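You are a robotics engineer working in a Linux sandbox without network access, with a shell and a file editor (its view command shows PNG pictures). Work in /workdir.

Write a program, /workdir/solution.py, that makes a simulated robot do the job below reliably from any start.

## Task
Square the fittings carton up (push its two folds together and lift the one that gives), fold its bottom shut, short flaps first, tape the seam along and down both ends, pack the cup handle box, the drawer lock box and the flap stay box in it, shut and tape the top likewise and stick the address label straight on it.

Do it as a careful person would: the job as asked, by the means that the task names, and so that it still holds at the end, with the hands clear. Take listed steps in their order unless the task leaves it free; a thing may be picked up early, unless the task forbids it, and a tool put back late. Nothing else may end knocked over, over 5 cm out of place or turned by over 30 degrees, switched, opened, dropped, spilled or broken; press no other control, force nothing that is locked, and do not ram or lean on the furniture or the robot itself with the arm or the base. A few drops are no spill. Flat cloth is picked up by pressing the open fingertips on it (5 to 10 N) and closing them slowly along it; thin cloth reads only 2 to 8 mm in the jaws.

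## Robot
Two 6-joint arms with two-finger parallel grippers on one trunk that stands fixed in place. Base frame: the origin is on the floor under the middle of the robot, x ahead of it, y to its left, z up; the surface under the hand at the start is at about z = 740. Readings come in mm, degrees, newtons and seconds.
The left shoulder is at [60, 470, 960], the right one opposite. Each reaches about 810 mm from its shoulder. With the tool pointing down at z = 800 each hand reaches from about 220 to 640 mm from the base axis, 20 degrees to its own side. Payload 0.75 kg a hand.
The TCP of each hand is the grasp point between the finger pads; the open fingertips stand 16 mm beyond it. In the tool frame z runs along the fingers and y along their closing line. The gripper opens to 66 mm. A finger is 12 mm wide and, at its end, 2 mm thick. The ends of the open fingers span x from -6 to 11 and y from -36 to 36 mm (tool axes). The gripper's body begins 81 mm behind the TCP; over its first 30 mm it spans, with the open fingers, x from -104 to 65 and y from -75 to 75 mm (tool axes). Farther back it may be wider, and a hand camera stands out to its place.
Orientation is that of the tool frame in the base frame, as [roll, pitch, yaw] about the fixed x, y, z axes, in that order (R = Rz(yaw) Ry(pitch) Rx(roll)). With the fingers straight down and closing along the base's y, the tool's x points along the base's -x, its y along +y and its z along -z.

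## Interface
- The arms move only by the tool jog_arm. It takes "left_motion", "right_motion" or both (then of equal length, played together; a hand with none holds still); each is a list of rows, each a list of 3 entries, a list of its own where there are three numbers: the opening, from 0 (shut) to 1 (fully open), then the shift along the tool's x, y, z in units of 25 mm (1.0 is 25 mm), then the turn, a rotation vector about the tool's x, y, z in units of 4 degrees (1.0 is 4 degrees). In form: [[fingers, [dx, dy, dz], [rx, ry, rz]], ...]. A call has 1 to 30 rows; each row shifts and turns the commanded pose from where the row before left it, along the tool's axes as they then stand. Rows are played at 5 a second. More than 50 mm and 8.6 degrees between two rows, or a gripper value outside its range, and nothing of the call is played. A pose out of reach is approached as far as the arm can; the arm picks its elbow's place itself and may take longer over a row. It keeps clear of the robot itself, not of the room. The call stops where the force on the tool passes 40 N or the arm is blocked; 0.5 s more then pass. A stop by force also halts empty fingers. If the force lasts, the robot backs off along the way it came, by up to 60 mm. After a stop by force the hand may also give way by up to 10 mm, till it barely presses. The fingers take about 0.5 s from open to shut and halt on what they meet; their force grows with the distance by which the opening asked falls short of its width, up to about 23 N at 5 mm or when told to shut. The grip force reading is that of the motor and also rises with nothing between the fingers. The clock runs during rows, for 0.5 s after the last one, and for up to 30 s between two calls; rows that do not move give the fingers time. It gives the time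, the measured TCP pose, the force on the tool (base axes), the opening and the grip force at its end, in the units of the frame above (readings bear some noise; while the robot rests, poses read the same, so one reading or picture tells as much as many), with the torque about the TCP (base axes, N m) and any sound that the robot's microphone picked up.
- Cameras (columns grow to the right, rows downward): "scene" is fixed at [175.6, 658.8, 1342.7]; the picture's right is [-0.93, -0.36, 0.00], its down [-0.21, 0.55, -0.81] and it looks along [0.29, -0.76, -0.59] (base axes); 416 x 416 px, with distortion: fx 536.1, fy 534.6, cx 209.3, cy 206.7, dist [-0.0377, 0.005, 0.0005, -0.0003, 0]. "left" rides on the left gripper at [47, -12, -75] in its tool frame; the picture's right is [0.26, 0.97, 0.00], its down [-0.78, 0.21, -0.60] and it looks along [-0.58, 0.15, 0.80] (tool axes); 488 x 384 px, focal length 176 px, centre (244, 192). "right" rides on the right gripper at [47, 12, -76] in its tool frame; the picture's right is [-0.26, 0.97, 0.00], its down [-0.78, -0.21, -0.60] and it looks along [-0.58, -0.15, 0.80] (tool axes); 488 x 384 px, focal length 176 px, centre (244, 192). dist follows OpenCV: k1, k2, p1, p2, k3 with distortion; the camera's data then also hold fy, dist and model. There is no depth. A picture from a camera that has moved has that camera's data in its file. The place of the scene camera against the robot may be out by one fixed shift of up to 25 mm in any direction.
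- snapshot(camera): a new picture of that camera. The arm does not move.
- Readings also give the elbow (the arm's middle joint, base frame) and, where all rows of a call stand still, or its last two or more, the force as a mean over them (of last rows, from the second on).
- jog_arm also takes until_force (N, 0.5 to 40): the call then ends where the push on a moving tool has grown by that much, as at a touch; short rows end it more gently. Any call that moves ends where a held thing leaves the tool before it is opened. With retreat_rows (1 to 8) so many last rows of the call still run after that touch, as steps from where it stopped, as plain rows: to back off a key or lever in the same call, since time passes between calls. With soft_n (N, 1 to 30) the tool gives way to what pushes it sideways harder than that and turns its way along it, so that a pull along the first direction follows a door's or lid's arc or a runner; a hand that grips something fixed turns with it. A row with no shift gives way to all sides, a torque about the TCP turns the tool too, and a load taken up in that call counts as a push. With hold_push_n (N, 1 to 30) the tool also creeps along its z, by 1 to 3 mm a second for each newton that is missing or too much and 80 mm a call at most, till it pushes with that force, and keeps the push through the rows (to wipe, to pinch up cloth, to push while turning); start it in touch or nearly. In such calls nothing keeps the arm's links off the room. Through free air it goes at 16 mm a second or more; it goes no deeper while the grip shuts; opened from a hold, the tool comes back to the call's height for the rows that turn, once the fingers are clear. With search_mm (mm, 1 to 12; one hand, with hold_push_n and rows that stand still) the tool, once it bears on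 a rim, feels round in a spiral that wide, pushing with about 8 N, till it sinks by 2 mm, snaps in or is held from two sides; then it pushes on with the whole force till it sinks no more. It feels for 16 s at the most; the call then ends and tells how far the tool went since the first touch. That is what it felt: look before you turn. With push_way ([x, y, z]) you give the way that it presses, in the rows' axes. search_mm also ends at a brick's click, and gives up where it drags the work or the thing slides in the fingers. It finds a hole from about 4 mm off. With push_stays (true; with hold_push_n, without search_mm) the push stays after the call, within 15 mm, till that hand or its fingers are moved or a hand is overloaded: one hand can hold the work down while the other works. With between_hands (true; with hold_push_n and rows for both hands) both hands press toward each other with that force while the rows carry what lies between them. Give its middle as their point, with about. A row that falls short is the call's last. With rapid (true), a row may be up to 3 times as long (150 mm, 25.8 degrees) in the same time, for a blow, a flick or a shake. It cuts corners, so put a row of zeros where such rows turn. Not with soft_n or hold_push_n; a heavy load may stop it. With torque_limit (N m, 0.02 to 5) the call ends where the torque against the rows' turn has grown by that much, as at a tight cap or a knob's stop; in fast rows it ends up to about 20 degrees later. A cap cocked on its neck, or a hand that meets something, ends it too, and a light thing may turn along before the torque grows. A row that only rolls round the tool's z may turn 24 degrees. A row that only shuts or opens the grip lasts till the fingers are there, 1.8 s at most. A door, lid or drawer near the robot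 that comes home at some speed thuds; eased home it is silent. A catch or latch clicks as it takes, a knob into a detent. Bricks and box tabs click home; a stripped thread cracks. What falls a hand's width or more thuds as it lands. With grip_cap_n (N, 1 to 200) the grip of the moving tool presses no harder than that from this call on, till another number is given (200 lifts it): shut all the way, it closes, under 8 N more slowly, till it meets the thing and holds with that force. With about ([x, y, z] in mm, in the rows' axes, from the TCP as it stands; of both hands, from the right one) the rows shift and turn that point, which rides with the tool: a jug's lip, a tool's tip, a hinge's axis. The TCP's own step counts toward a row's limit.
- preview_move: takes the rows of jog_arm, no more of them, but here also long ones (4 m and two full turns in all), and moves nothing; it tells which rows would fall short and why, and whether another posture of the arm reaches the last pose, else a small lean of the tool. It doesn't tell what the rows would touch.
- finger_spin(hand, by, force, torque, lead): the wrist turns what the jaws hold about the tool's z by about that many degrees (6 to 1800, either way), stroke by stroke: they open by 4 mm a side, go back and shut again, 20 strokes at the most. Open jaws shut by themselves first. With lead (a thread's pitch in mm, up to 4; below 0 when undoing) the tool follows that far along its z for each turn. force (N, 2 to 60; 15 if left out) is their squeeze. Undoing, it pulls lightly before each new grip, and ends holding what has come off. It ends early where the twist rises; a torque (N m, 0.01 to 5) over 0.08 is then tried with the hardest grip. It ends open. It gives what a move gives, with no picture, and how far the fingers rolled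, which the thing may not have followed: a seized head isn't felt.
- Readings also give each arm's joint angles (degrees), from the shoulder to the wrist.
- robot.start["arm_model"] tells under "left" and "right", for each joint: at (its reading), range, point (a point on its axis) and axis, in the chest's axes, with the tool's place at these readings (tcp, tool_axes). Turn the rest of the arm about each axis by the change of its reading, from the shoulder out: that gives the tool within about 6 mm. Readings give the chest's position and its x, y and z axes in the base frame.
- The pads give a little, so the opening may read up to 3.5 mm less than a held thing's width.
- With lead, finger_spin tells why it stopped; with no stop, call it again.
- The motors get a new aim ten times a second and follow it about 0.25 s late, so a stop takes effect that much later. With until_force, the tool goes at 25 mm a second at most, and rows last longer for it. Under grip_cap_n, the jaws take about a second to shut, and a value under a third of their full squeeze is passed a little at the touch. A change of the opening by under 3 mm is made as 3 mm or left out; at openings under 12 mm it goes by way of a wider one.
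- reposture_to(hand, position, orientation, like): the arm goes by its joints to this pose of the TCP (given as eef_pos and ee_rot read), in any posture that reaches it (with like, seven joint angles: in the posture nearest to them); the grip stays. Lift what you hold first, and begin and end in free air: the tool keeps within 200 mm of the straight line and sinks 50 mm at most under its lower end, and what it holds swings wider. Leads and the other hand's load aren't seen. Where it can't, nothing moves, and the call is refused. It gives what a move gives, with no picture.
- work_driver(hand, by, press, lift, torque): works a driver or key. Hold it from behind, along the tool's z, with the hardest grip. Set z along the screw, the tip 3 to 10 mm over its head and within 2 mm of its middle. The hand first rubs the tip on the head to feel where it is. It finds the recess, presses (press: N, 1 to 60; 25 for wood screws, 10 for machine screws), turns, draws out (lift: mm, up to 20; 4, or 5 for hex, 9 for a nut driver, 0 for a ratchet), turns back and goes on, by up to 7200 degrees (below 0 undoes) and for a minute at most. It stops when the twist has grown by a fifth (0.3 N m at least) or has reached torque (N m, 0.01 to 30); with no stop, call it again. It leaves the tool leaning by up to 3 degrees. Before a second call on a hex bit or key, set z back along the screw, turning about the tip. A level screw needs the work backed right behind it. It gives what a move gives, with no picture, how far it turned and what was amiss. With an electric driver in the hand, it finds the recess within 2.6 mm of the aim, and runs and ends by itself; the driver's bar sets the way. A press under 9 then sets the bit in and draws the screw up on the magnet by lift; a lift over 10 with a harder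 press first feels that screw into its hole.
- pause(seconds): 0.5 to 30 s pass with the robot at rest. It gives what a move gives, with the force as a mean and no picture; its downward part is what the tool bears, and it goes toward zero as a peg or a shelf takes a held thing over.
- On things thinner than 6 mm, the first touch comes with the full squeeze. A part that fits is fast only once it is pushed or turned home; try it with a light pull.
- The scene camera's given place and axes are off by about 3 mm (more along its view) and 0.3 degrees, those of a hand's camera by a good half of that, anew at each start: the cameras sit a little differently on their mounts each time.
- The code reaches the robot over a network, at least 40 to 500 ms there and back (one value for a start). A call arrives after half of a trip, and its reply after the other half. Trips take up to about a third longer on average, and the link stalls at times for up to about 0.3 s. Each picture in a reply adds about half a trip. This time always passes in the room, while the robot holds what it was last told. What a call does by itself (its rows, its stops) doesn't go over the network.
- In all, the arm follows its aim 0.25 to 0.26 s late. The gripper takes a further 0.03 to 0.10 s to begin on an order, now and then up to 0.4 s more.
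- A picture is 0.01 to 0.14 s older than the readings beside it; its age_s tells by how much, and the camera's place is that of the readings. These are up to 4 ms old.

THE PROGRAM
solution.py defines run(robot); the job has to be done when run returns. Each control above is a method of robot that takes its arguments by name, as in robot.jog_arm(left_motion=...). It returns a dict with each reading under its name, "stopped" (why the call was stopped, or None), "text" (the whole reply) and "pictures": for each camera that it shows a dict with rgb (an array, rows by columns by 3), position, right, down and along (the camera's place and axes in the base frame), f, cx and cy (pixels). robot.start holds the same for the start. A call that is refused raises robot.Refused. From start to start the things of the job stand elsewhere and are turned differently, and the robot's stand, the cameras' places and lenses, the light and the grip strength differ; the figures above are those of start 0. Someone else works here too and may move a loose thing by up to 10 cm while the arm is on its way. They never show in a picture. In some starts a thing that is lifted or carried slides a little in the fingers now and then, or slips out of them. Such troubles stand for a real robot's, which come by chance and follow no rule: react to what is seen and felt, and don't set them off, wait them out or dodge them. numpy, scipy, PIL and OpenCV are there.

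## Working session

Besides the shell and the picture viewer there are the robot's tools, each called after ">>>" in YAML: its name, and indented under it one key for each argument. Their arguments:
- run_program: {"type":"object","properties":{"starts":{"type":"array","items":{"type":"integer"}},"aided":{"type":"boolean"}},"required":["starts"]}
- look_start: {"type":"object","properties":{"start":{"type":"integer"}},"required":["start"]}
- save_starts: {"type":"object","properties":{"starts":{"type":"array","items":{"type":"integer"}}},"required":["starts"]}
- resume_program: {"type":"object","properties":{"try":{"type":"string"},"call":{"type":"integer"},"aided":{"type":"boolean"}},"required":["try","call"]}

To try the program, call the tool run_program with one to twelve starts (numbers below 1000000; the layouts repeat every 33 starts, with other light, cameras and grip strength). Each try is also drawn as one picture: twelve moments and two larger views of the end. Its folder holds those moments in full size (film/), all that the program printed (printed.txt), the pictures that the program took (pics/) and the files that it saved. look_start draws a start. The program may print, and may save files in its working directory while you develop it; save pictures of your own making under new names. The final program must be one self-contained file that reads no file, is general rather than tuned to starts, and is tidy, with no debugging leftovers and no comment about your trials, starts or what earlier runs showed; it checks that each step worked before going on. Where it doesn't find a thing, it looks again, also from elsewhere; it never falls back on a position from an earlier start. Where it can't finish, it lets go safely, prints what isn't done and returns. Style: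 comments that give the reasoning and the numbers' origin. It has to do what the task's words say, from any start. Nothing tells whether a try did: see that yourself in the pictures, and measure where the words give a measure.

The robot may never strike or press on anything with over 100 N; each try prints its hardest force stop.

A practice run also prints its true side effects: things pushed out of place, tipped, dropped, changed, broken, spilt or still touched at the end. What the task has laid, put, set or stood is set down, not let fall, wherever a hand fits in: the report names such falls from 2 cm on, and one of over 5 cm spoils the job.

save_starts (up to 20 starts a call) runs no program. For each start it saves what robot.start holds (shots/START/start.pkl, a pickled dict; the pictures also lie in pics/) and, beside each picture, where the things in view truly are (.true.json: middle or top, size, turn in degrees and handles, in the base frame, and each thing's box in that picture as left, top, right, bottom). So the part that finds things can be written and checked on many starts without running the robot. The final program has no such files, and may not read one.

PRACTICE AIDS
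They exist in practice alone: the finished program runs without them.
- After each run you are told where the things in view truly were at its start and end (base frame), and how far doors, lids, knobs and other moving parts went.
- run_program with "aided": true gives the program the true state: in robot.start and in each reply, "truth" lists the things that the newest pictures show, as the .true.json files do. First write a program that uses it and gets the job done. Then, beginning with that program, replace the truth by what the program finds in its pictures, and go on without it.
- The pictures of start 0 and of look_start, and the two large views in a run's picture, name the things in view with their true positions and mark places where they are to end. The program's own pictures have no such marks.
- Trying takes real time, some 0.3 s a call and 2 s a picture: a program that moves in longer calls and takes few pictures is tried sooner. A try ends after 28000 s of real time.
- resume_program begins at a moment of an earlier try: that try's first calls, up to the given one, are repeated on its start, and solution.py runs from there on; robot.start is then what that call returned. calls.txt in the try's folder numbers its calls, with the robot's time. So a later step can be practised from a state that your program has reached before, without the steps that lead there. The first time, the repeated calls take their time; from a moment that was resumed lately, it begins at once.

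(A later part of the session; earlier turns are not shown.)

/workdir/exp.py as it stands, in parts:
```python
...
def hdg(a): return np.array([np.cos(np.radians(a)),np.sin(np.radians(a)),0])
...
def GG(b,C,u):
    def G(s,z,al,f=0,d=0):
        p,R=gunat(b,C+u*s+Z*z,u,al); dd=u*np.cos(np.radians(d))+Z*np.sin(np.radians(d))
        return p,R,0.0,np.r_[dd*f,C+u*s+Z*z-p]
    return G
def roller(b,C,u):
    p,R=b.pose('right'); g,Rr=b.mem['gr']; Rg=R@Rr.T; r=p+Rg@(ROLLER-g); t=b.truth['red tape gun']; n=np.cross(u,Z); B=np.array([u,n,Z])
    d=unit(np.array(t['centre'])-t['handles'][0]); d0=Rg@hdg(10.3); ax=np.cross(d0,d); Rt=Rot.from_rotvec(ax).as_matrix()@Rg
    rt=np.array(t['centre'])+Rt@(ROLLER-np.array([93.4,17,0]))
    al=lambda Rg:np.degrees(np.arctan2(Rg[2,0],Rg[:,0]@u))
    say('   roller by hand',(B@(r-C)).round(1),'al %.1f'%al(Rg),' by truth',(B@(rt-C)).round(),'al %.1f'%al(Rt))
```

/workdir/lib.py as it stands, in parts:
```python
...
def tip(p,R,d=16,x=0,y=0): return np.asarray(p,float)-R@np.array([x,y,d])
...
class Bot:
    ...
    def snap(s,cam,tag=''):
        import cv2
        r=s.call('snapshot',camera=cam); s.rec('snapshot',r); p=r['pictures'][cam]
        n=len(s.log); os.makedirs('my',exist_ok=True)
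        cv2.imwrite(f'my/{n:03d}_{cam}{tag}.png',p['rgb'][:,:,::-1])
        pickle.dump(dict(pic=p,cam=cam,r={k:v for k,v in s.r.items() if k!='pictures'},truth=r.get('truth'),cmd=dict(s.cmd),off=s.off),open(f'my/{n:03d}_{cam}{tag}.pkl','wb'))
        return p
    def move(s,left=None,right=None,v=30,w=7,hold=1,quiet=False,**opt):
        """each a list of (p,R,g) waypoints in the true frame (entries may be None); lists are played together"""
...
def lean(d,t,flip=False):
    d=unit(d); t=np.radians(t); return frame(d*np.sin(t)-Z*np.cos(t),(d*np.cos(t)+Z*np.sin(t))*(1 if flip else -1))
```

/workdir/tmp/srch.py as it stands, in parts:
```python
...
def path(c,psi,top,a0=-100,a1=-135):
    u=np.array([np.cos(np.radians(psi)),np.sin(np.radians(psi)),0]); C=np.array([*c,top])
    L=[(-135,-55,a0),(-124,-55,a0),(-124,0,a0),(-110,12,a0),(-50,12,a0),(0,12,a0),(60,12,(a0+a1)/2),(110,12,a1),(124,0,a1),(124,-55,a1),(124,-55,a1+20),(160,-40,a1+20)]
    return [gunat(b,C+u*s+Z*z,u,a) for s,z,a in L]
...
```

```bash
cd /workdir && cat exp.py && cat lg.sh last.sh dry.py mont.py vis.py
```

```text
from lib import *
def down(yaw): return frame(-Z,y=[np.cos(np.radians(yaw)),np.sin(np.radians(yaw)),0])
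def best_down(h,p,yaw):
    return min((down(yaw),down(yaw+180)),key=lambda R:abs(ik(h,p,R)[5]))
def park(b,name,to,yaw):
    for _ in range(3):
        t=b.truth[name]; c=np.array(t['centre']); R=best_down('left',c,t['yaw']+90); c[2]=765
        b.move(left=[(c+[0,0,90],R,1.0)],quiet=True); b.move(left=(c,R),v=15,quiet=True)
        if np.linalg.norm((b.truth[name]['centre']-c)[:2])<6: break
        b.move(left=[(c+[0,0,90],R,1.0)],quiet=True)
    b.move(left=(c,R,0.0),hold=3,quiet=True)
    p=np.array([*to,765.]); R2=best_down('left',p,yaw+90)
    b.move(left=[(c+[0,0,70],R),(p+[0,0,70],R2),(p+Z*20,R2)],quiet=True); b.move(left=[(p,R2),(p,R2),(p,R2,1.0)],v=10,hold=3,quiet=True); b.move(left=(p+[0,0,100],R2),quiet=True)
def carton(b):
    t=b.truth['fittings carton']; return np.array(t['centre']),b.truth['fittings carton left wall']['now']
def look(b,h,target,frm,up,d=130,tilt=52):
    """camera at target+frm*d; target lands in the upper half of the picture; up: where the picture's top points"""
    v=unit(frm); R=frame(-v,up)@rot(Y,tilt); p=np.asarray(target)+v*d-R@np.array([47,12*SG[h],-76])
    return p,R
def gun(b,cam='right'):
    b.snap(cam); t=b.truth['red tape gun']; p,R=b.pose('right')
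    c=R.T@(np.array(t['centre'])-p); h=R.T@(np.array(t['handles'][0])-p); d=c-h
    say('   gun',t['centre'],t['yaw'],t['tilt'],'in tool: h',h.round(1),'c-h',d.round(1),'pivot %.1f inplane %.1f'%(np.degrees(np.arctan2(d[0],d[2])),np.degrees(np.arcsin(d[1]/np.linalg.norm(d)))))
def gunpose(b):
    t=b.truth['red tape gun']; return t
ROLLER=np.array([236,-32.5,0.])
def grab_gun(b,beta=50,x0=20,H=np.array([315,-599,769.]),yaw=10):
    a=np.radians(yaw); hd=np.array([np.cos(a),np.sin(a),0]); side=np.cross(Z,hd); Rg=np.column_stack([hd,side,Z])
    G=H+hd*x0-Z*7; R=lean(hd,beta)
    b.move(right=(G+Z*110,R)); b.move(right=[(G+Z*30,R)],v=20); b.move(right=[(G,R)],v=10,hold=2); b.move(right=(G,R,0.0),hold=5,grip_cap_n=200)
    p,Rt=b.pose('right'); p=p+side*((H-p)@side)
    b.mem['gr']=(Rg.T@(p-H),Rg.T@R)
    P=H+hd*248; P[2]=740
    b.move(right=[(P+rot(side,an)@(G-P)+Z*2,rot(side,an)@R) for an in range(10,61,10)],v=15,w=4)
    b.move(right=(b.aim['right'][0]+Z*30-hd*30,None))
def gunat(b,roller,u,alpha):
    """hand pose for the roller's centre, travel direction u, gun angle alpha (0: head along u, -90: head down)"""
    u=unit(u); a=np.radians(alpha); x=u*np.cos(a)+Z*np.sin(a); y=u*np.sin(a)-Z*np.cos(a); Rg=np.column_stack([x,y,np.cross(x,y)])
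    g,Rr=b.mem['gr']; return np.asarray(roller,float)+Rg@(g-ROLLER),Rg@Rr
def gun2(b,cam='right'):
    b.snap(cam); t=b.truth['red tape gun']; p,R=b.pose('right'); g,Rr=b.mem['gr']; Rg=R@Rr.T; o=p-Rg@g
    c=Rg.T@(np.array(t['centre'])-o); h=Rg.T@(np.array(t['handles'][0])-o); d=c-h
    say('   gun',t['centre'],'slip h',h.round(1),'out %.1f in %.1f'%(np.degrees(np.arctan2(d[2],d[0])),np.degrees(np.arctan2(d[1],d[0]))-10.3))
def square(b,x,yA):
    RL=lean(-Y,48); RR=lean(Y,40)
    A=np.array([x,yA+2,746.]); B=np.array([x,yA-372,745.]); C=np.array([x,yA-220,743.])
    b.move(left=(tip(A+[0,10,120],RL),RL),right=(tip(B+[0,-15,120],RR),RR),quiet=True)
    b.move(left=(tip(A+[0,12,0],RL),RL),right=(tip(B+[0,-15,0],RR),RR),v=15,hold=0,quiet=True)
    b.move(left=(tip(A+[0,-10,0],RL),RL),right=(tip(B+[0,10,0],RR),RR),v=5,hold=1,quiet=True)
    def at(th,r=150): t=np.radians(th); return C+np.array([0,-r*np.cos(t),r*np.sin(t)])
    b.move(right=[(tip(at(th)+Y*dy,RR),RR) for th,dy in ((10,20),(20,20),(30,20),(40,15),(50,5),(70,0),(85,0),(97,0))],v=8); b.show()
    b.move(right=[(tip(at(th),RR),RR) for th in (85,70,55,40)]+[(tip(at(40,190),RR),RR)],v=12); b.show()
    return A
def overbend(b,x,A):
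    PR=lambda y,z,t:(tip([x,y,z],lean(Y,t)),lean(Y,t))
    c,th=carton(b)
    def P(th,dz=0,dy=0): t=np.radians(th); return PR(c[1]-60-150*np.cos(t)+dy,747+150*np.sin(t)+dz+2,25)
    b.move(right=[(b.aim['right'][0]+Z*60,None),P(th,30)],quiet=True); b.move(right=[P(th,-3)],v=8); b.show()
    b.move(right=[P(a,-4,5) for a in np.linspace(th,88,6)],v=8); b.show()
    RL=b.aim['left'][1]; b.move(left=[(tip(A+[0,70,20],RL),RL),(tip(A+[0,140,140],RL),RL)]); b.show()
    b.move(right=[P(a,-4) for a in np.linspace(88,136,8)],v=8); b.show()
    b.move(right=[P(a,4) for a in np.linspace(134,90,8)]+[P(90,40)],v=12,hold=3); b.show()
def clamp_pose(h,c,ang,lam,gap):
    s=-SG[h]; Q=rot(Y,ang); R=Q@lean(-s*Y,90-lam); return tip(np.asarray(c,float)+Y*s*gap,R),R
def squeeze(b,x,yC,th,gam,e,push=3):
    C=np.array([x,yC,743.]); g=np.radians(gam); w=np.radians(th-gam); wall=np.array([0,-np.cos(w),np.sin(w)])
    A=C+222*np.array([0,np.cos(g),np.sin(g)])+wall*7; B=C+150*wall; d=unit(B-A)
    RL=lean(-Y,90-e); RR=lean(Y,40+gam*0.7)
    return (tip(A+d*push,RL,x=-6),RL),(tip(B-d*push,RR),RR)
def flap_pose(h,c,u,a,r=48,zh=913,ln=18,off=4):
    s=-SG[h]; a=np.radians(a); o=u*s; R=rot(np.cross(Z,o),ln)@frame(-Z,-np.cross(u,Z))
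    return tip(np.array([c[0],c[1],zh])+o*111+r*(Z*np.cos(a)-o*np.sin(a))+off*(o*np.cos(a)+Z*np.sin(a)),R),R,0.0
def hdg(a): return np.array([np.cos(np.radians(a)),np.sin(np.radians(a)),0])
def clamp2(h,c,psi,ang,lam,gap):
    """ang 0: D405 up; lam>0 tilts the hand toward its D405 side"""
    s=-SG[h]; u=hdg(psi); R=rot(u,ang)@lean(-s*u,90-lam); return tip(np.asarray(c,float)+u*s*gap,R),R
def both(b,f,L,**k): return b.move(**{h:[f(h,*a) for a in L] for h in HANDS},**k)
def flap2(c,o,half,zh,a,R,r=50,off=4):
    a=np.radians(a); return tip(np.array([c[0],c[1],zh])+o*half+r*(Z*np.cos(a)-o*np.sin(a))+off*(o*np.cos(a)+Z*np.sin(a)),R),R,0.0
def cstate(b,dflt=(360,-130,911,135)):
    if os.environ.get('DRY'): return np.array(dflt[:3],float),dflt[3]
    t=b.truth['fittings carton inside']; return np.array(t['top']),t['yaw']%180
def grab_gun2(b,beta=45,x0=30,H=np.array([315,-599,769.]),yaw=10):
    hd=hdg(yaw); side=np.cross(Z,hd); Rg=np.column_stack([hd,side,Z])
    G=H+hd*x0-Z*7; R=lean(hd,beta,True)
    b.move(right=(G+Z*150,None,1.0))
    b.repost('right',G+Z*110+hd*40,lean(hd,20,True),1)
    b.move(right=[(G+Z*35,R)],v=20); b.trim('right'); b.move(right=[(G,R)],v=10,hold=2); b.move(right=(G,R,0.0),hold=5,grip_cap_n=200)
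    p,Rt=b.pose('right'); p=p+side*((H-p)@side)
    b.mem['gr']=(Rg.T@(p-H),Rg.T@R)
    P=H+hd*248; P[2]=740
    b.move(right=[(P+rot(side,an)@(G-P)+Z*2,rot(side,an)@R) for an in range(10,61,10)],v=15,w=4)
    b.move(right=(b.aim['right'][0]+Z*30-hd*50,None))
def drag_gun(b,H,yaw,H2,yaw2):
    P=lambda H,yaw,dz=0,g=None:(np.array([*H,764.+dz])+hdg(yaw)*35,lean(hdg(yaw),0),g)
    b.move(right=[P(H,yaw,130,1.0),P(H,yaw,50)]); b.trim('right'); b.move(right=P(H,yaw),v=15); b.move(right=P(H,yaw,0,0.0),hold=4,grip_cap_n=200)
    b.move(right=P(H2,yaw2,1),v=12); b.move(right=P(H2,yaw2,0,1.0),hold=3); b.move(right=P(H2,yaw2,120))
def GG(b,C,u):
    def G(s,z,al,f=0,d=0):
        p,R=gunat(b,C+u*s+Z*z,u,al); dd=u*np.cos(np.radians(d))+Z*np.sin(np.radians(d))
        return p,R,0.0,np.r_[dd*f,C+u*s+Z*z-p]
    return G
def roller(b,C,u):
    p,R=b.pose('right'); g,Rr=b.mem['gr']; Rg=R@Rr.T; r=p+Rg@(ROLLER-g); t=b.truth['red tape gun']; n=np.cross(u,Z); B=np.array([u,n,Z])
    d=unit(np.array(t['centre'])-t['handles'][0]); d0=Rg@hdg(10.3); ax=np.cross(d0,d); Rt=Rot.from_rotvec(ax).as_matrix()@Rg
    rt=np.array(t['centre'])+Rt@(ROLLER-np.array([93.4,17,0]))
    al=lambda Rg:np.degrees(np.arctan2(Rg[2,0],Rg[:,0]@u))
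    say('   roller by hand',(B@(r-C)).round(1),'al %.1f'%al(Rg),' by truth',(B@(rt-C)).round(),'al %.1f'%al(Rt))
#!/bin/bash
d=$(/workdir/last.sh); cat $d/log.txt | sed 's/; pe gun.*//; s/backW=[-0-9.]*; //; s/; rightW=[-0-9.]*//; s/[a-z]*[BT]=-\?0\(\.1\)\?\(; \|$\)//g' | cut -c1-200
#!/bin/bash
ls -d /workdir/runs/[0-9]* | sort | tail -1
"""kinematic dry run: python3 dry.py [start] [run call]"""
import sys,os,pickle,glob,runpy,copy
sys.path.insert(0,'/workdir')
from lib import *
import lib
class Fake:
    class Refused(Exception): pass
    def __init__(s,start,run=None,call=None):
        s.start=pickle.load(open(f'/workdir/shots/{start}/start.pkl','rb')); s.pics=s.start['pictures']
        import json
        s.truth={}
        for f in glob.glob(f'/workdir/shots/{start}/pics/*.true.json'):
            for t in json.load(open(f))['things']: s.truth[t['name']]=t
        s.truth.setdefault('red tape gun',dict(name='red tape gun',centre=[404,-566,769],yaw=10,tilt=0,handles=[[315,-599,769]]))
        s.r={k:v for k,v in s.start.items() if k!='pictures'}
        s.cmd={h:(np.array(s.r[h+'_eef_pos']),R_of(s.r[h+'_ee_rot'])) for h in HANDS}
        if run:
            L=pickle.load(open(glob.glob(f'/workdir/runs/{run}*/log.pkl')[0],'rb'))[:call]; s.cmd=dict(L[-1]['cmd'])
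            s.r=dict([x['r'] for x in L if 'left_eef_pos' in x['r']][-1])
            for x in L:
                for t in x['r'].get('truth') or []: s.truth[t['name']]=t
        s.r['truth']=list(s.truth.values()); s.r['stopped']=None; s.start=dict(s.r,pictures=s.pics)
        for k in list(s.r):
            if 'reach' in k or 'stops' in k or k=='arm_model': del s.r[k]
    def jog_arm(s,left_motion=None,right_motion=None,**k):
        s.r=dict(s.r)
        for h,rows in(('left',left_motion),('right',right_motion)):
            if not rows: continue
            p,R=s.cmd[h]; q=q_of(s.r,h)
            for g,d,w in rows:
                lim=3 if k.get('rapid') else 1
                if np.linalg.norm(d)>2*lim or np.linalg.norm(w)>2.15*lim and not(np.hypot(w[0],w[1])<1e-6 and abs(w[2])<6): raise s.Refused(f'row too long {d} {w}')
                p=p+R@np.array(d)*25; R=R@Rot.from_rotvec(np.array(w)*4,degrees=True).as_matrix(); q1=ik(h,p,R,q); q=q if q1 is None else q1
            s.cmd[h]=(p,R); s.r[h+'_eef_pos']=p.tolist(); s.r[h+'_ee_rot']=Rot.from_matrix(R).as_euler('xyz',degrees=True).tolist(); s.r[h+'_joint angles']=[q[0],q[1],0,*q[2:]]
        return s.r
    def reposture_to(s,hand,position,orientation,like):
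        s.r=dict(s.r); h=hand; s.cmd[h]=(np.array(position),R_of(orientation)); s.r[h+'_eef_pos']=position; s.r[h+'_ee_rot']=orientation; s.r[h+'_joint angles']=list(like); return s.r
    def pause(s,**k): return s.r
    def snapshot(s,camera): return dict(s.r,pictures={camera:s.pics[camera]})
if __name__=='__main__':
    a=sys.argv[1:]; os.makedirs('/workdir/tmp/dry',exist_ok=True); os.chdir('/workdir/tmp/dry'); os.environ['DRY']='1'
    try: runpy.run_path('/workdir/solution.py')['run'](Fake(int(a[0]) if a else 27,*( (a[1],int(a[2])) if len(a)>1 else ())))
    finally:
        L=open('log.txt').read().splitlines() if os.path.exists('log.txt') else []
        for i,l in enumerate(L):
            if '!!' in l: print(l,'@',L[min(i+1,len(L)-1)][:60])
        print('dry lines',len(L))
import sys,cv2,numpy as np
# usage: mont.py out scale cols files...
out,sc,cols=sys.argv[1],float(sys.argv[2]),int(sys.argv[3]); fs=sys.argv[4:]
ims=[]
for f in fs:
    a=cv2.imread(f); a=cv2.resize(a,None,fx=sc,fy=sc,interpolation=cv2.INTER_CUBIC if sc>1 else cv2.INTER_AREA)
    cv2.putText(a,f.split('/')[-1][:-4],(4,14),0,0.5,(0,255,255),1); ims.append(a)
H=max(a.shape[0] for a in ims); W=max(a.shape[1] for a in ims)
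rows=(len(ims)+cols-1)//cols
M=np.zeros((rows*H,cols*W,3),np.uint8)
for i,a in enumerate(ims): M[i//cols*H:i//cols*H+a.shape[0],i%cols*W:i%cols*W+a.shape[1]]=a
cv2.imwrite(out,M)
from lib import *
import cv2
from scipy.optimize import least_squares
from scipy.ndimage import map_coordinates
class Cam:
    def __init__(s,pic):
        s.rgb=pic['rgb']; s.p=np.array(pic['position'],float)
        U,_,V=np.linalg.svd(np.column_stack([pic['right'],pic['down'],pic['along']])); s.R=U@V
        s.f=np.array([pic['f'],pic.get('fy',pic['f'])]); s.c=np.array([pic['cx'],pic['cy']]); s.k=pic.get('dist')
    def proj(s,P,p=None,R=None):
        p=s.p if p is None else p; R=s.R if R is None else R
        q=(np.asarray(P)-p)@R; z=np.maximum(q[...,2:],5); u=q[...,:2]/z
        if s.k is not None:
            r2=np.minimum((u**2).sum(-1,keepdims=True),2); u=u*(1+s.k[0]*r2+s.k[1]*r2*r2)
        return u*s.f+s.c-0.5
    def ray(s,uv):
        u=(np.asarray(uv,float)+0.5-s.c)/s.f
        if s.k is not None:
            u0=u.copy()
            for _ in range(4): r2=(u**2).sum(-1,keepdims=True); u=u0/(1+s.k[0]*r2+s.k[1]*r2*r2)
        return np.concatenate([u,np.ones(u.shape[:-1]+(1,))],-1)@s.R.T
    def on_z(s,uv,z):
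        d=s.ray(uv); return s.p+d*((z-s.p[2])/d[...,2:])
def chroma(rgb):
    a=cv2.GaussianBlur(rgb.astype(np.float32),(0,0),0.6)+4; L=np.log(a)
    lum=a.mean(2); rb=L[...,0]-L[...,2]; gm=L[...,1]-(L[...,0]+L[...,2])/2
    m=(lum>np.percentile(lum,60))&(np.abs(rb)<0.35)&(np.abs(gm)<0.15)
    return lum,rb-np.median(rb[m]),gm-np.median(gm[m])
def samp(im,uv): return map_coordinates(im,[uv[...,1],uv[...,0]],order=1,mode='constant',cval=np.nan)
def load(f):
    d=pickle.load(open(f,'rb')); c=Cam(d['pic']); c.d=d; h=d['cam']
    if h!='scene':
        q=q_of(d['r'],h); p0,R0=fk(h,q); p1,R1=fk(h,q+d['off'][h]); D=R1@R0.T
        c.p=p1+D@(c.p-p0); c.R=D@c.R
    return c
def ortho(c,o,ex,ey,w,hh,res=0.4,grid=10):
    """picture of the plane through o; ex to the right, ey up"""
    u,v=np.meshgrid((np.arange(int(w/res))+.5)*res-w/2,hh/2-(np.arange(int(hh/res))+.5)*res)
    P=np.asarray(o,float)+u[...,None]*np.asarray(ex)+v[...,None]*np.asarray(ey); uv=c.proj(P).astype(np.float32)
    im=cv2.remap(c.rgb[:,:,::-1].copy(),uv[...,0],uv[...,1],cv2.INTER_CUBIC)
    if grid:
        for a in np.arange(-(w//2//grid),w//2//grid+1)*grid:
            for b in np.arange(-(hh//2//grid),hh//2//grid+1)*grid:
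                cv2.circle(im,(int((a+w/2)/res),int((hh/2-b)/res)),3 if a==0 and b==0 else 1,(255,0,255) if a%(5*grid)==0 or b%(5*grid)==0 else (255,255,0),-1)
    return im
```

>>> resume_program:
  try: "runs/036_start27"
  call: 138
  aided: true

```text
start 27: the program ran to its end; ended at 345 s after 17 calls; force stops 0; side effects: carton gun is still touched; picture: runs/038_start27/film.png
truly, at the start (base frame, mm): fittings carton middle [380.0, -155.0, 742.0], turned -90.0 degrees; cup handle box middle [277.0, 168.0, 761.0], turned 119.0 degrees; fittings carton inside top [335.0, -155.0, 818.0], turned -90.0 degrees; drawer lock box middle [398.0, 225.0, 760.0], turned -78.0 degrees; flap stay box middle [404.0, 70.0, 757.0], turned -167.0 degrees; address label middle [505.0, 140.0, 815.0], turned -90.0 degrees; fittings carton back wall middle [380.0, -305.0, 751.0], turned to 178.0 degrees (shut 90.0, open 0.0); fittings carton back bottom flap middle [291.0, -305.0, 751.0], turned to 0.0 degrees (shut 90.0, open 0.0); fittings carton left wall middle [380.0, -120.0, 748.0], turned to 2.0 degrees (shut 90.0, open 0.0); fittings carton front bottom flap middle [291.0, -155.0, 742.0], turned to 0.0 degrees (shut 90.0, open 0.0); fittings carton left bottom flap middle [295.0, -120.0, 748.0], turned to 0.0 degrees (shut 90.0, open 0.0); fittings carton back top flap middle [469.0, -305.0, 751.0], turned to 0.0 degrees (shut 90.0, open 0.0); fittings carton front top flap middle [469.0, -155.0, 742.0], turned to 0.0 degrees (shut 90.0, open 0.0); fittings carton left top flap middle [465.0, -120.0, 748.0], turned to 0.0 degrees (shut 90.0, open 0.0); label feeder middle [531.0, 140.0, 777.0], turned -90.0 degrees; leaflet middle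 [739.0, -230.0, 873.0], turned -90.0 degrees
truly, at the end (base frame, mm): fittings carton middle [296.0, -173.0, 866.0], turned -46.0 degrees; fittings carton inside top [352.0, -120.0, 911.0], turned -46.0 degrees; drawer lock box middle [448.0, 346.0, 760.0], turned 1.0 degrees; flap stay box middle [339.0, 347.0, 757.0], turned -180.0 degrees; address label middle [505.0, 140.0, 815.0], turned -90.0 degrees; red tape gun middle [496.0, -282.0, 1121.0], turned -158.0 degrees; fittings carton left bottom flap middle [302.0, -68.0, 913.0], turned to 90.0 degrees (shut 90.0, open 0.0); fittings carton left wall middle [276.0, -40.0, 866.0], turned to 88.5 degrees (shut 90.0, open 0.0); fittings carton front bottom flap middle [324.0, -146.0, 917.0], turned to 90.2 degrees (shut 90.0, open 0.0); fittings carton back bottom flap middle [382.0, -96.0, 917.0], turned to 90.3 degrees (shut 90.0, open 0.0); fittings carton left top flap middle [276.0, -40.0, 782.0], turned to -0.0 degrees (shut 90.0, open 0.0); fittings carton back wall middle [410.0, -69.0, 866.0], turned to 91.5 degrees (shut 90.0, open 0.0); fittings carton right bottom flap middle [404.0, -174.0, 913.0], turned to 90.0 degrees (shut 90.0, open 0.0); fittings carton back top flap middle [410.0, -70.0, 778.0], turned to 0.2 degrees (shut 90.0, open 0.0); label feeder middle [531.0, 140.0, 777.0], turned -90.0 degrees; leaflet middle [739.0, -230.0, 873.0], turned -90.0 degrees
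truly, parts that move: fittings carton back wall turns from 90 (shut) to 0 (open) degrees: 178 at the start, 91.5 to 178 on the way, 91.5 at the end; fittings carton back bottom flap turns from 90 (shut) to 0 (open) degrees: 0 at the start, 0 to 90.3 on the way, 90.3 at the end; fittings carton left wall turns from 90 (shut) to 0 (open) degrees: 2 at the start, 2 to 88.5 on the way, 88.5 at the end; fittings carton front bottom flap turns from 90 (shut) to 0 (open) degrees: 0 at the start, 0 to 90.3 on the way, 90.2 at the end; fittings carton left bottom flap turns from 90 (shut) to 0 (open) degrees: 0 at the start, 0 to 90 on the way, 90 at the end; fittings carton back top flap turns from 90 (shut) to 0 (open) degrees: 0 at the start, -2.5 to 0.5 on the way, 0.2 at the end; fittings carton front top flap turns from 90 (shut) to 0 (open) degrees: 0 at the start, 0 to 1.6 on the way, 1.6 at the end; fittings carton left top flap turns from 90 (shut) to 0 (open) degrees: 0 at the start, 0 to 0 on the way, -0 at the end
```

```bash
cd /workdir && ./lg.sh; d=$(./last.sh); ls $d/my; python3 mont.py tmp/m.png 1.3 3 $d/my/*.png
```

```text
   {'heard': 'rip, rip, rip'}
   {'heard': 'rip'}
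#140 t=320.4 r [ 179.   77. 1064.] err [ 1.3  2.4 -7.8] a1.2 F [ 2. -6. -4.] o 21.8
   roller by hand [94.6  2.7  5.8] al -150.6  by truth [92. -2. 12.] al -150.7
#142 t=322.6 r [ 161.   96. 1060.] err [ 4.7  1.1 -8.4] a1.6 F [ 2. -7. -6.] o 21.8
   roller by hand [117.7   3.3   0.7] al -150.2  by truth [118.   1.   4.] al -149.2
#143 t=323.7 r [ 159.   98. 1052.] err [ 8.3  0.4 -3.8] a1.8 F [ 1. -6. -3.] o 21.8
   roller by hand [115.4   4.8   0.4] al -151.5  by truth [116.   0.   2.] al -150.0
   {'heard': 'rip'}
#144 t=325.3 r [ 159.   98. 1032.] err [-2.4  3.8  2.8] a5.2 F [-4.  8.  6.] o 21.8
   roller by hand [117.7   5.1  -2.9] al -154.9  by truth [116.  -0.   4.] al -155.1
#145 t=326.9 r [ 159.   98. 1012.] err [-10.8   5.6  10.6] a6.5 F [-5.  8.  9.] o 22.2
   roller by hand [123.5   4.8 -13.2] al -155.5  by truth [117.   1.   3.] al -158.8
#146 t=328.4 r [159.  98. 994.] err [-17.3   7.4  14.8] a8.0 F [-8. 11. 11.] o 23.8
   roller by hand [127.7   4.7 -24.6] al -156.2  by truth [117.  -2.   3.] al -163.0
#147 t=330.4 r [ 171.   86. 1013.] err [-22.7   7.8  19.4] a7.7 F [-8. 14.  9.] o 23.8
   roller by hand [131.7   3.6 -24.2] al -148.3  by truth [118.  -2.   1.] al -154.9
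#148 t=332.4 r [ 184.   71. 1029.] err [-24.9   9.8  24.8] a7.8 F [-8. 14. 13.] o 23.8
   roller by hand [135.    6.9 -22.2] al -140.6  by truth [116.  -4.   3.] al -148.0
#149 t=334.2 r [ 196.   58. 1041.] err [-22.9   9.4  31.1] a7.8 F [-8. 13. 16.] o 23.4
   roller by hand [134.9  10.8 -19. ] al -133.8  by truth [117.  -4.   2.] al -139.8
   {'heard': 'snap'}
#150 t=335.9 r [ 209.   44. 1052.] err [ 3.9 -0.6 -5.7] a2.0 F [-1.  7. -4.] o 21.8
   roller by hand [114.7   1.5 -60.7] al -125.9  by truth [122. -19. -55.] al -123.2
#151 t=340.5 r [ 492. -259. 1177.] err [-1.2 -1.4  3.2] a0.3 F [-3. -1. -7.] o 21.8
#153 t=342.0 l [378. -14. 994.] err [ 0.9 -0.3 -1.1] a0.6 F [ 4. -3. -1.] o 0.0
#154 t=344.8 l [239.   2. 972.] err [1.  0.2 1.6] a0.7 F [-1.  3. -0.] o 65.9
141_scene.pkl
141_scene.png
152_scene.pkl
152_scene.png
155_left.pkl
155_left.png
```

View /workdir/tmp/m.png

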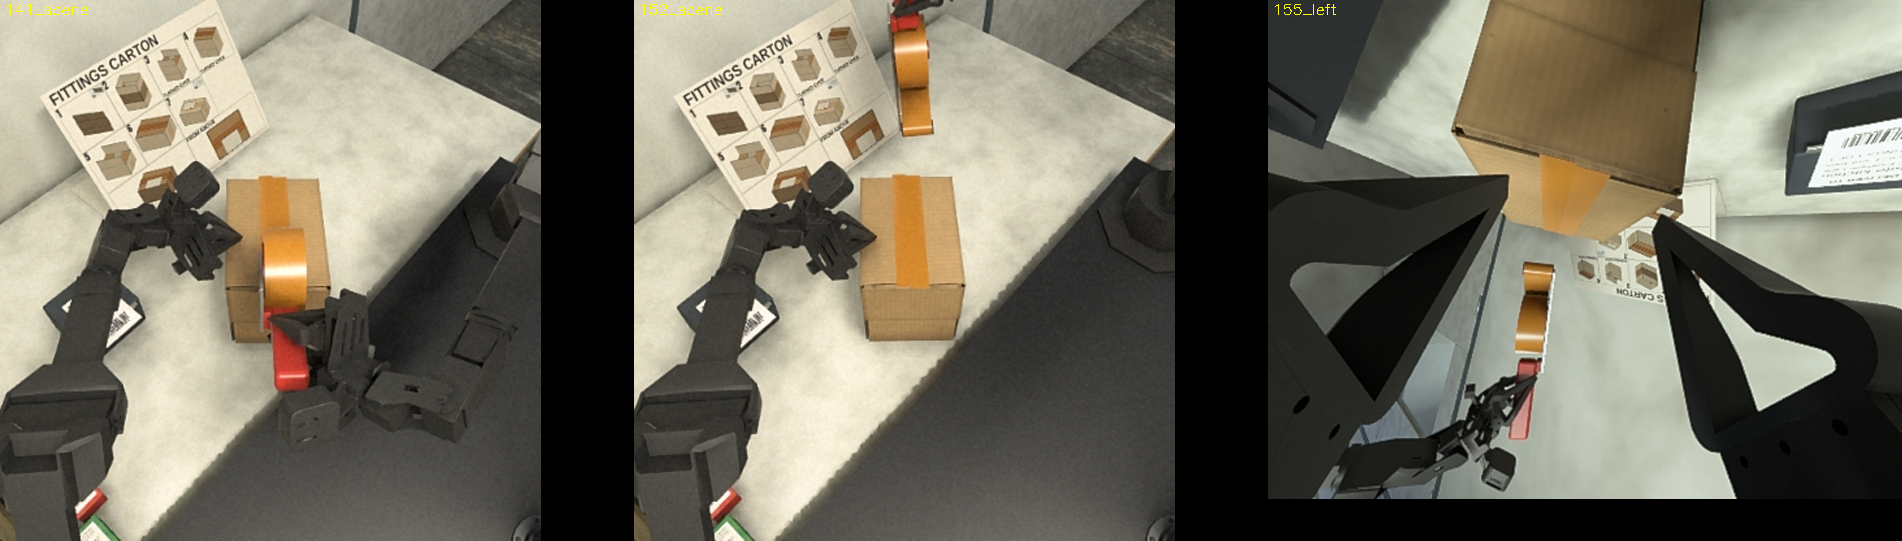

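```bash
cd /workdir
cat > solution.py <<'E'
import sys; sys.path.insert(0,'/workdir')
from exp import *
def run(robot):
    b=Bot(robot,'036',138)
    c,psi=np.array([351,-119]),133; u=hdg(psi); n=hdg(psi-90); C=np.array([c[0],c[1],920.5]); G=GG(b,C,u); A=-150
    def st(): roller(b,C,u)
    b.move(right=[G(30,12,-115,6,-90),G(100,12,A,4,-90)],v=8,w=3); st()
    b.move(right=[G(115,14,A,0,-90),G(136,8,A,0,-90)],v=5); st()
    b.move(right=[G(136,-25,A,0,-90)],v=5); st(); b.snap('scene')
    b.move(right=[G(124,-25,A,4,180)],v=5); st()
    b.move(right=[G(124,-58,A,4,180)],v=5); st(); b.snap('scene')
    for al in (-140,-132,-124,-116,-110,-104):
        r=b.move(right=G(124+max(0,27.7*np.cos(np.radians(al+60))*0-12),-58,al,4,180),v=5,w=3); st()
        if 'snap' in r.get('heard',''): break
    b.move(right=[G(150,-58,al),G(160,50,-100),G(-170,50,-90)]); b.snap('scene')
    b.move(left=(b.aim['left'][0]+[0,40,60],None))
    RL=lean(-u,65); b.move(left=(tip(C+u*150+Z*10,RL),RL,1.0)); b.snap('left')
E
python3 dry.py 27 036 138
```

```text
dry lines 25
```

>>> resume_program:
  try: "runs/036_start27"
  call: 138
  aided: true

```text
start 27: the program ran to its end; ended at 342 s after 15 calls; force stops 0; side effects: carton gun is still touched; picture: runs/039_start27/film.png
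truly, at the start (base frame, mm): fittings carton middle [380.0, -155.0, 742.0], turned -90.0 degrees; cup handle box middle [277.0, 168.0, 761.0], turned 119.0 degrees; fittings carton inside top [335.0, -155.0, 818.0], turned -90.0 degrees; drawer lock box middle [398.0, 225.0, 760.0], turned -78.0 degrees; flap stay box middle [404.0, 70.0, 757.0], turned -167.0 degrees; address label middle [505.0, 140.0, 815.0], turned -90.0 degrees; fittings carton back wall middle [380.0, -305.0, 751.0], turned to 178.0 degrees (shut 90.0, open 0.0); fittings carton back bottom flap middle [291.0, -305.0, 751.0], turned to 0.0 degrees (shut 90.0, open 0.0); fittings carton left wall middle [380.0, -120.0, 748.0], turned to 2.0 degrees (shut 90.0, open 0.0); fittings carton front bottom flap middle [291.0, -155.0, 742.0], turned to 0.0 degrees (shut 90.0, open 0.0); fittings carton left bottom flap middle [295.0, -120.0, 748.0], turned to 0.0 degrees (shut 90.0, open 0.0); fittings carton back top flap middle [469.0, -305.0, 751.0], turned to 0.0 degrees (shut 90.0, open 0.0); fittings carton front top flap middle [469.0, -155.0, 742.0], turned to 0.0 degrees (shut 90.0, open 0.0); fittings carton left top flap middle [465.0, -120.0, 748.0], turned to 0.0 degrees (shut 90.0, open 0.0); label feeder middle [531.0, 140.0, 777.0], turned -90.0 degrees; leaflet middle [739.0, -230.0, 873.0], turned -90.0 degrees
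truly, at the end (base frame, mm): fittings carton middle [293.0, -169.0, 866.0], turned -47.0 degrees; fittings carton inside top [349.0, -117.0, 911.0], turned -47.0 degrees; drawer lock box middle [448.0, 346.0, 760.0], turned 1.0 degrees; flap stay box middle [339.0, 347.0, 757.0], turned -180.0 degrees; address label middle [505.0, 140.0, 815.0], turned -90.0 degrees; fittings carton left bottom flap middle [299.0, -65.0, 913.0], turned to 90.0 degrees (shut 90.0, open 0.0); red tape gun middle [501.0, -281.0, 1117.0], turned 123.0 degrees; fittings carton left wall middle [274.0, -37.0, 866.0], turned to 88.5 degrees (shut 90.0, open 0.0); fittings carton back bottom flap middle [380.0, -93.0, 917.0], turned to 90.3 degrees (shut 90.0, open 0.0); fittings carton front bottom flap middle [321.0, -143.0, 917.0], turned to 90.2 degrees (shut 90.0, open 0.0); fittings carton back wall middle [408.0, -67.0, 866.0], turned to 91.5 degrees (shut 90.0, open 0.0); fittings carton left top flap middle [274.0, -37.0, 782.0], turned to -0.0 degrees (shut 90.0, open 0.0); fittings carton front top flap middle [294.0, -169.0, 778.0], turned to 1.8 degrees (shut 90.0, open 0.0); label feeder middle [531.0, 140.0, 777.0], turned -90.0 degrees; leaflet middle [739.0, -230.0, 873.0], turned -90.0 degrees
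truly, parts that move: fittings carton back wall turns from 90 (shut) to 0 (open) degrees: 178 at the start, 91.5 to 178 on the way, 91.5 at the end; fittings carton back bottom flap turns from 90 (shut) to 0 (open) degrees: 0 at the start, 0 to 90.3 on the way, 90.3 at the end; fittings carton left wall turns from 90 (shut) to 0 (open) degrees: 2 at the start, 2 to 88.5 on the way, 88.5 at the end; fittings carton front bottom flap turns from 90 (shut) to 0 (open) degrees: 0 at the start, 0 to 90.3 on the way, 90.2 at the end; fittings carton left bottom flap turns from 90 (shut) to 0 (open) degrees: 0 at the start, 0 to 90 on the way, 90 at the end; fittings carton back top flap turns from 90 (shut) to 0 (open) degrees: 0 at the start, -1 to 0.3 on the way, 0.3 at the end; fittings carton front top flap turns from 90 (shut) to 0 (open) degrees: 0 at the start, 0 to 1.9 on the way, 1.8 at the end; fittings carton left top flap turns from 90 (shut) to 0 (open) degrees: 0 at the start, 0 to 0 on the way, -0 at the end
```

```bash
cd /workdir && ./lg.sh; d=$(./last.sh); ls $d/my; python3 mont.py tmp/m.png 1.1 4 $d/my/*.png
```

```text
   {'heard': 'rip, rip, rip, rip'}
   {'heard': 'rip'}
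#140 t=320.7 r [ 177.   78. 1064.] err [ 0.4  2.  -7.3] a0.9 F [ 2. -6. -3.] o 21.8
   roller by hand [100.    2.9   6.1] al -150.5  by truth [98.  0. 11.] al -150.1
#141 t=323.3 r [ 153.  104. 1060.] err [-0.4  1.9 -5.3] a1.0 F [ 2. -7. -6.] o 21.8
   roller by hand [136.8   2.7   3.7] al -150.4  by truth [137.  -2.   7.] al -149.4
#142 t=325.4 r [ 153.  104. 1027.] err [-0.2  1.7 -7.8] a1.1 F [-2.  8. -5.] o 21.8
   roller by hand [135.3   2.5 -30.3] al -150.9  by truth [137.  -1. -28.] al -149.4
#144 t=326.9 r [ 161.   95. 1027.] err [ 1.5  2.1 -9. ] a1.2 F [-3. 10. -4.] o 21.8
   roller by hand [122.9   3.3 -32.1] al -150.7  by truth [125.   0. -32.] al -148.8
#145 t=329.1 r [161.  95. 994.] err [ 2.7  0.  -5. ] a1.4 F [-2.  3. -2.] o 21.8
   roller by hand [121.4   3.1 -62.1] al -150.4  by truth [124.  -2. -61.] al -148.7
#147 t=331.6 r [ 178.   77. 1020.] err [ 1.2  0.1 -7.6] a1.3 F [-3. 10. -4.] o 21.8
   roller by hand [120.8   1.5 -63.4] al -140.9  by truth [124.  -3. -63.] al -138.7
   {'heard': 'snap'}
#148 t=333.6 r [ 194.   60. 1038.] err [ 0.7  0.4 -6.9] a1.5 F [-3.  9. -4.] o 21.8
   roller by hand [120.2   0.8 -62.5] al -133.2  by truth [125.  -2. -62.] al -130.5
#149 t=338.3 r [ 494. -262. 1177.] err [-0.7 -0.5  3.3] a0.2 F [-2. -2. -6.] o 21.8
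#151 t=339.8 l [378. -14. 994.] err [ 1.2  0.8 -1.5] a0.3 F [ 2. -3. -1.] o 0.0
   {'left hand out of reach, approached as far as the arm can': 'row 7 (row 7: joint 6 at its end (1 is at the shoulder); short by 3.0 mm and 1.0 degrees)'}
#152 t=342.0 l [239.   1. 937.] err [47.1 -8.3 23.4] a20.5 F [ 2. -3. -1.] o 65.9
143_scene.pkl
143_scene.png
146_scene.pkl
146_scene.png
150_scene.pkl
150_scene.png
153_left.pkl
153_left.png
```

View /workdir/tmp/m.png

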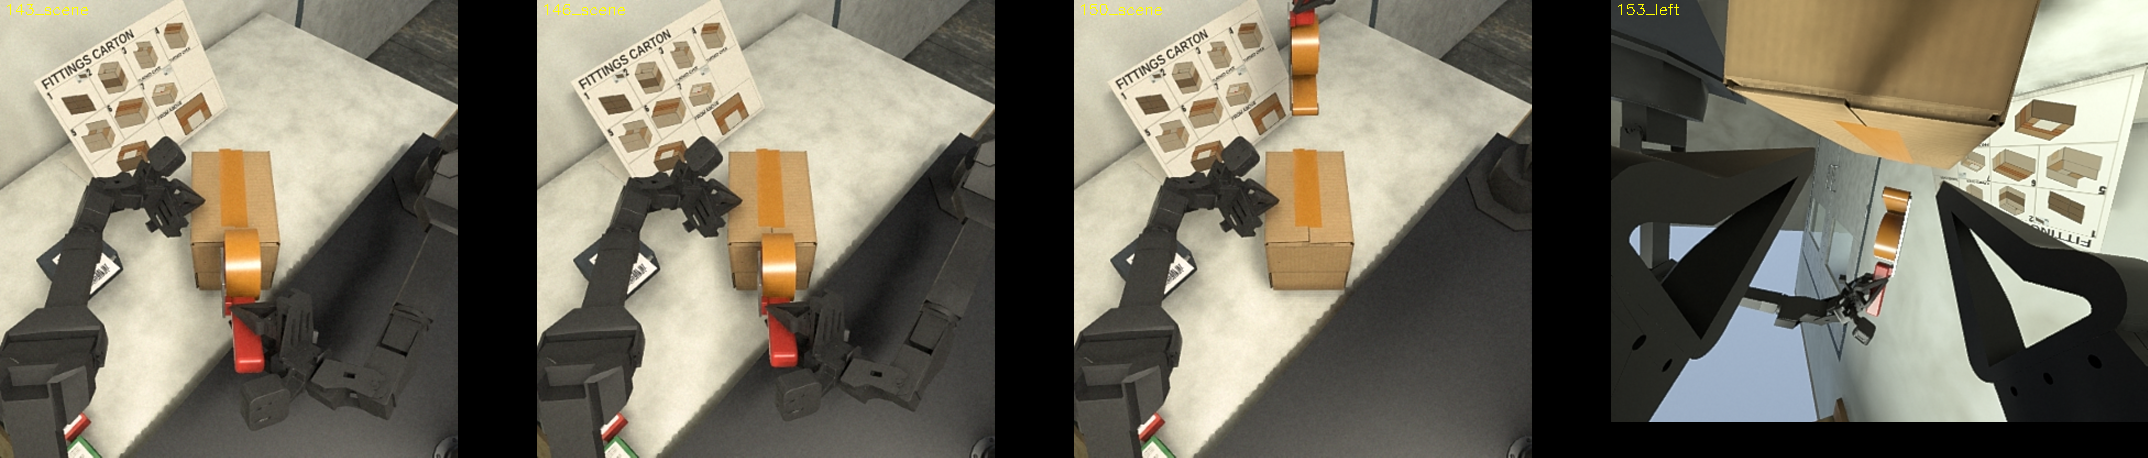

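```bash
cd /workdir && d=$(./last.sh); python3 - <<E
import cv2,numpy as np
ims=[cv2.resize(cv2.imread('$d/my/%s_scene.png'%n)[110:330,150:290],None,fx=3.5,fy=3.5,interpolation=cv2.INTER_CUBIC) for n in ('143','146','150')]
a=cv2.imread('$d/my/153_left.png')[20:240,170:310]; ims.append(cv2.resize(a,None,fx=3.5,fy=3.5,interpolation=cv2.INTER_CUBIC))
cv2.imwrite('tmp/m.png',np.hstack(ims))
E
cat $d/calls.txt | tail -20; ls $d/film
```

```text
134 305.6 s snapshot
135 305.7 s snapshot
136 309.4 s jog_arm
137 310.7 s jog_arm
138 310.8 s snapshot
139 317.5 s jog_arm
140 320.7 s jog_arm
141 323.3 s jog_arm
142 325.4 s jog_arm
143 325.5 s snapshot
144 326.9 s jog_arm
145 329.1 s jog_arm
146 329.2 s snapshot
147 331.6 s jog_arm
148 333.6 s jog_arm
149 338.3 s jog_arm
150 338.4 s snapshot
151 339.8 s jog_arm
152 342.0 s jog_arm
153 342.1 s snapshot
00_306s.png
01_306s.png
02_323s.png
03_323s.png
04_326s.png
05_326s.png
06_329s.png
07_329s.png
08_338s.png
09_338s.png
10_342s.png
11_342s.png
```

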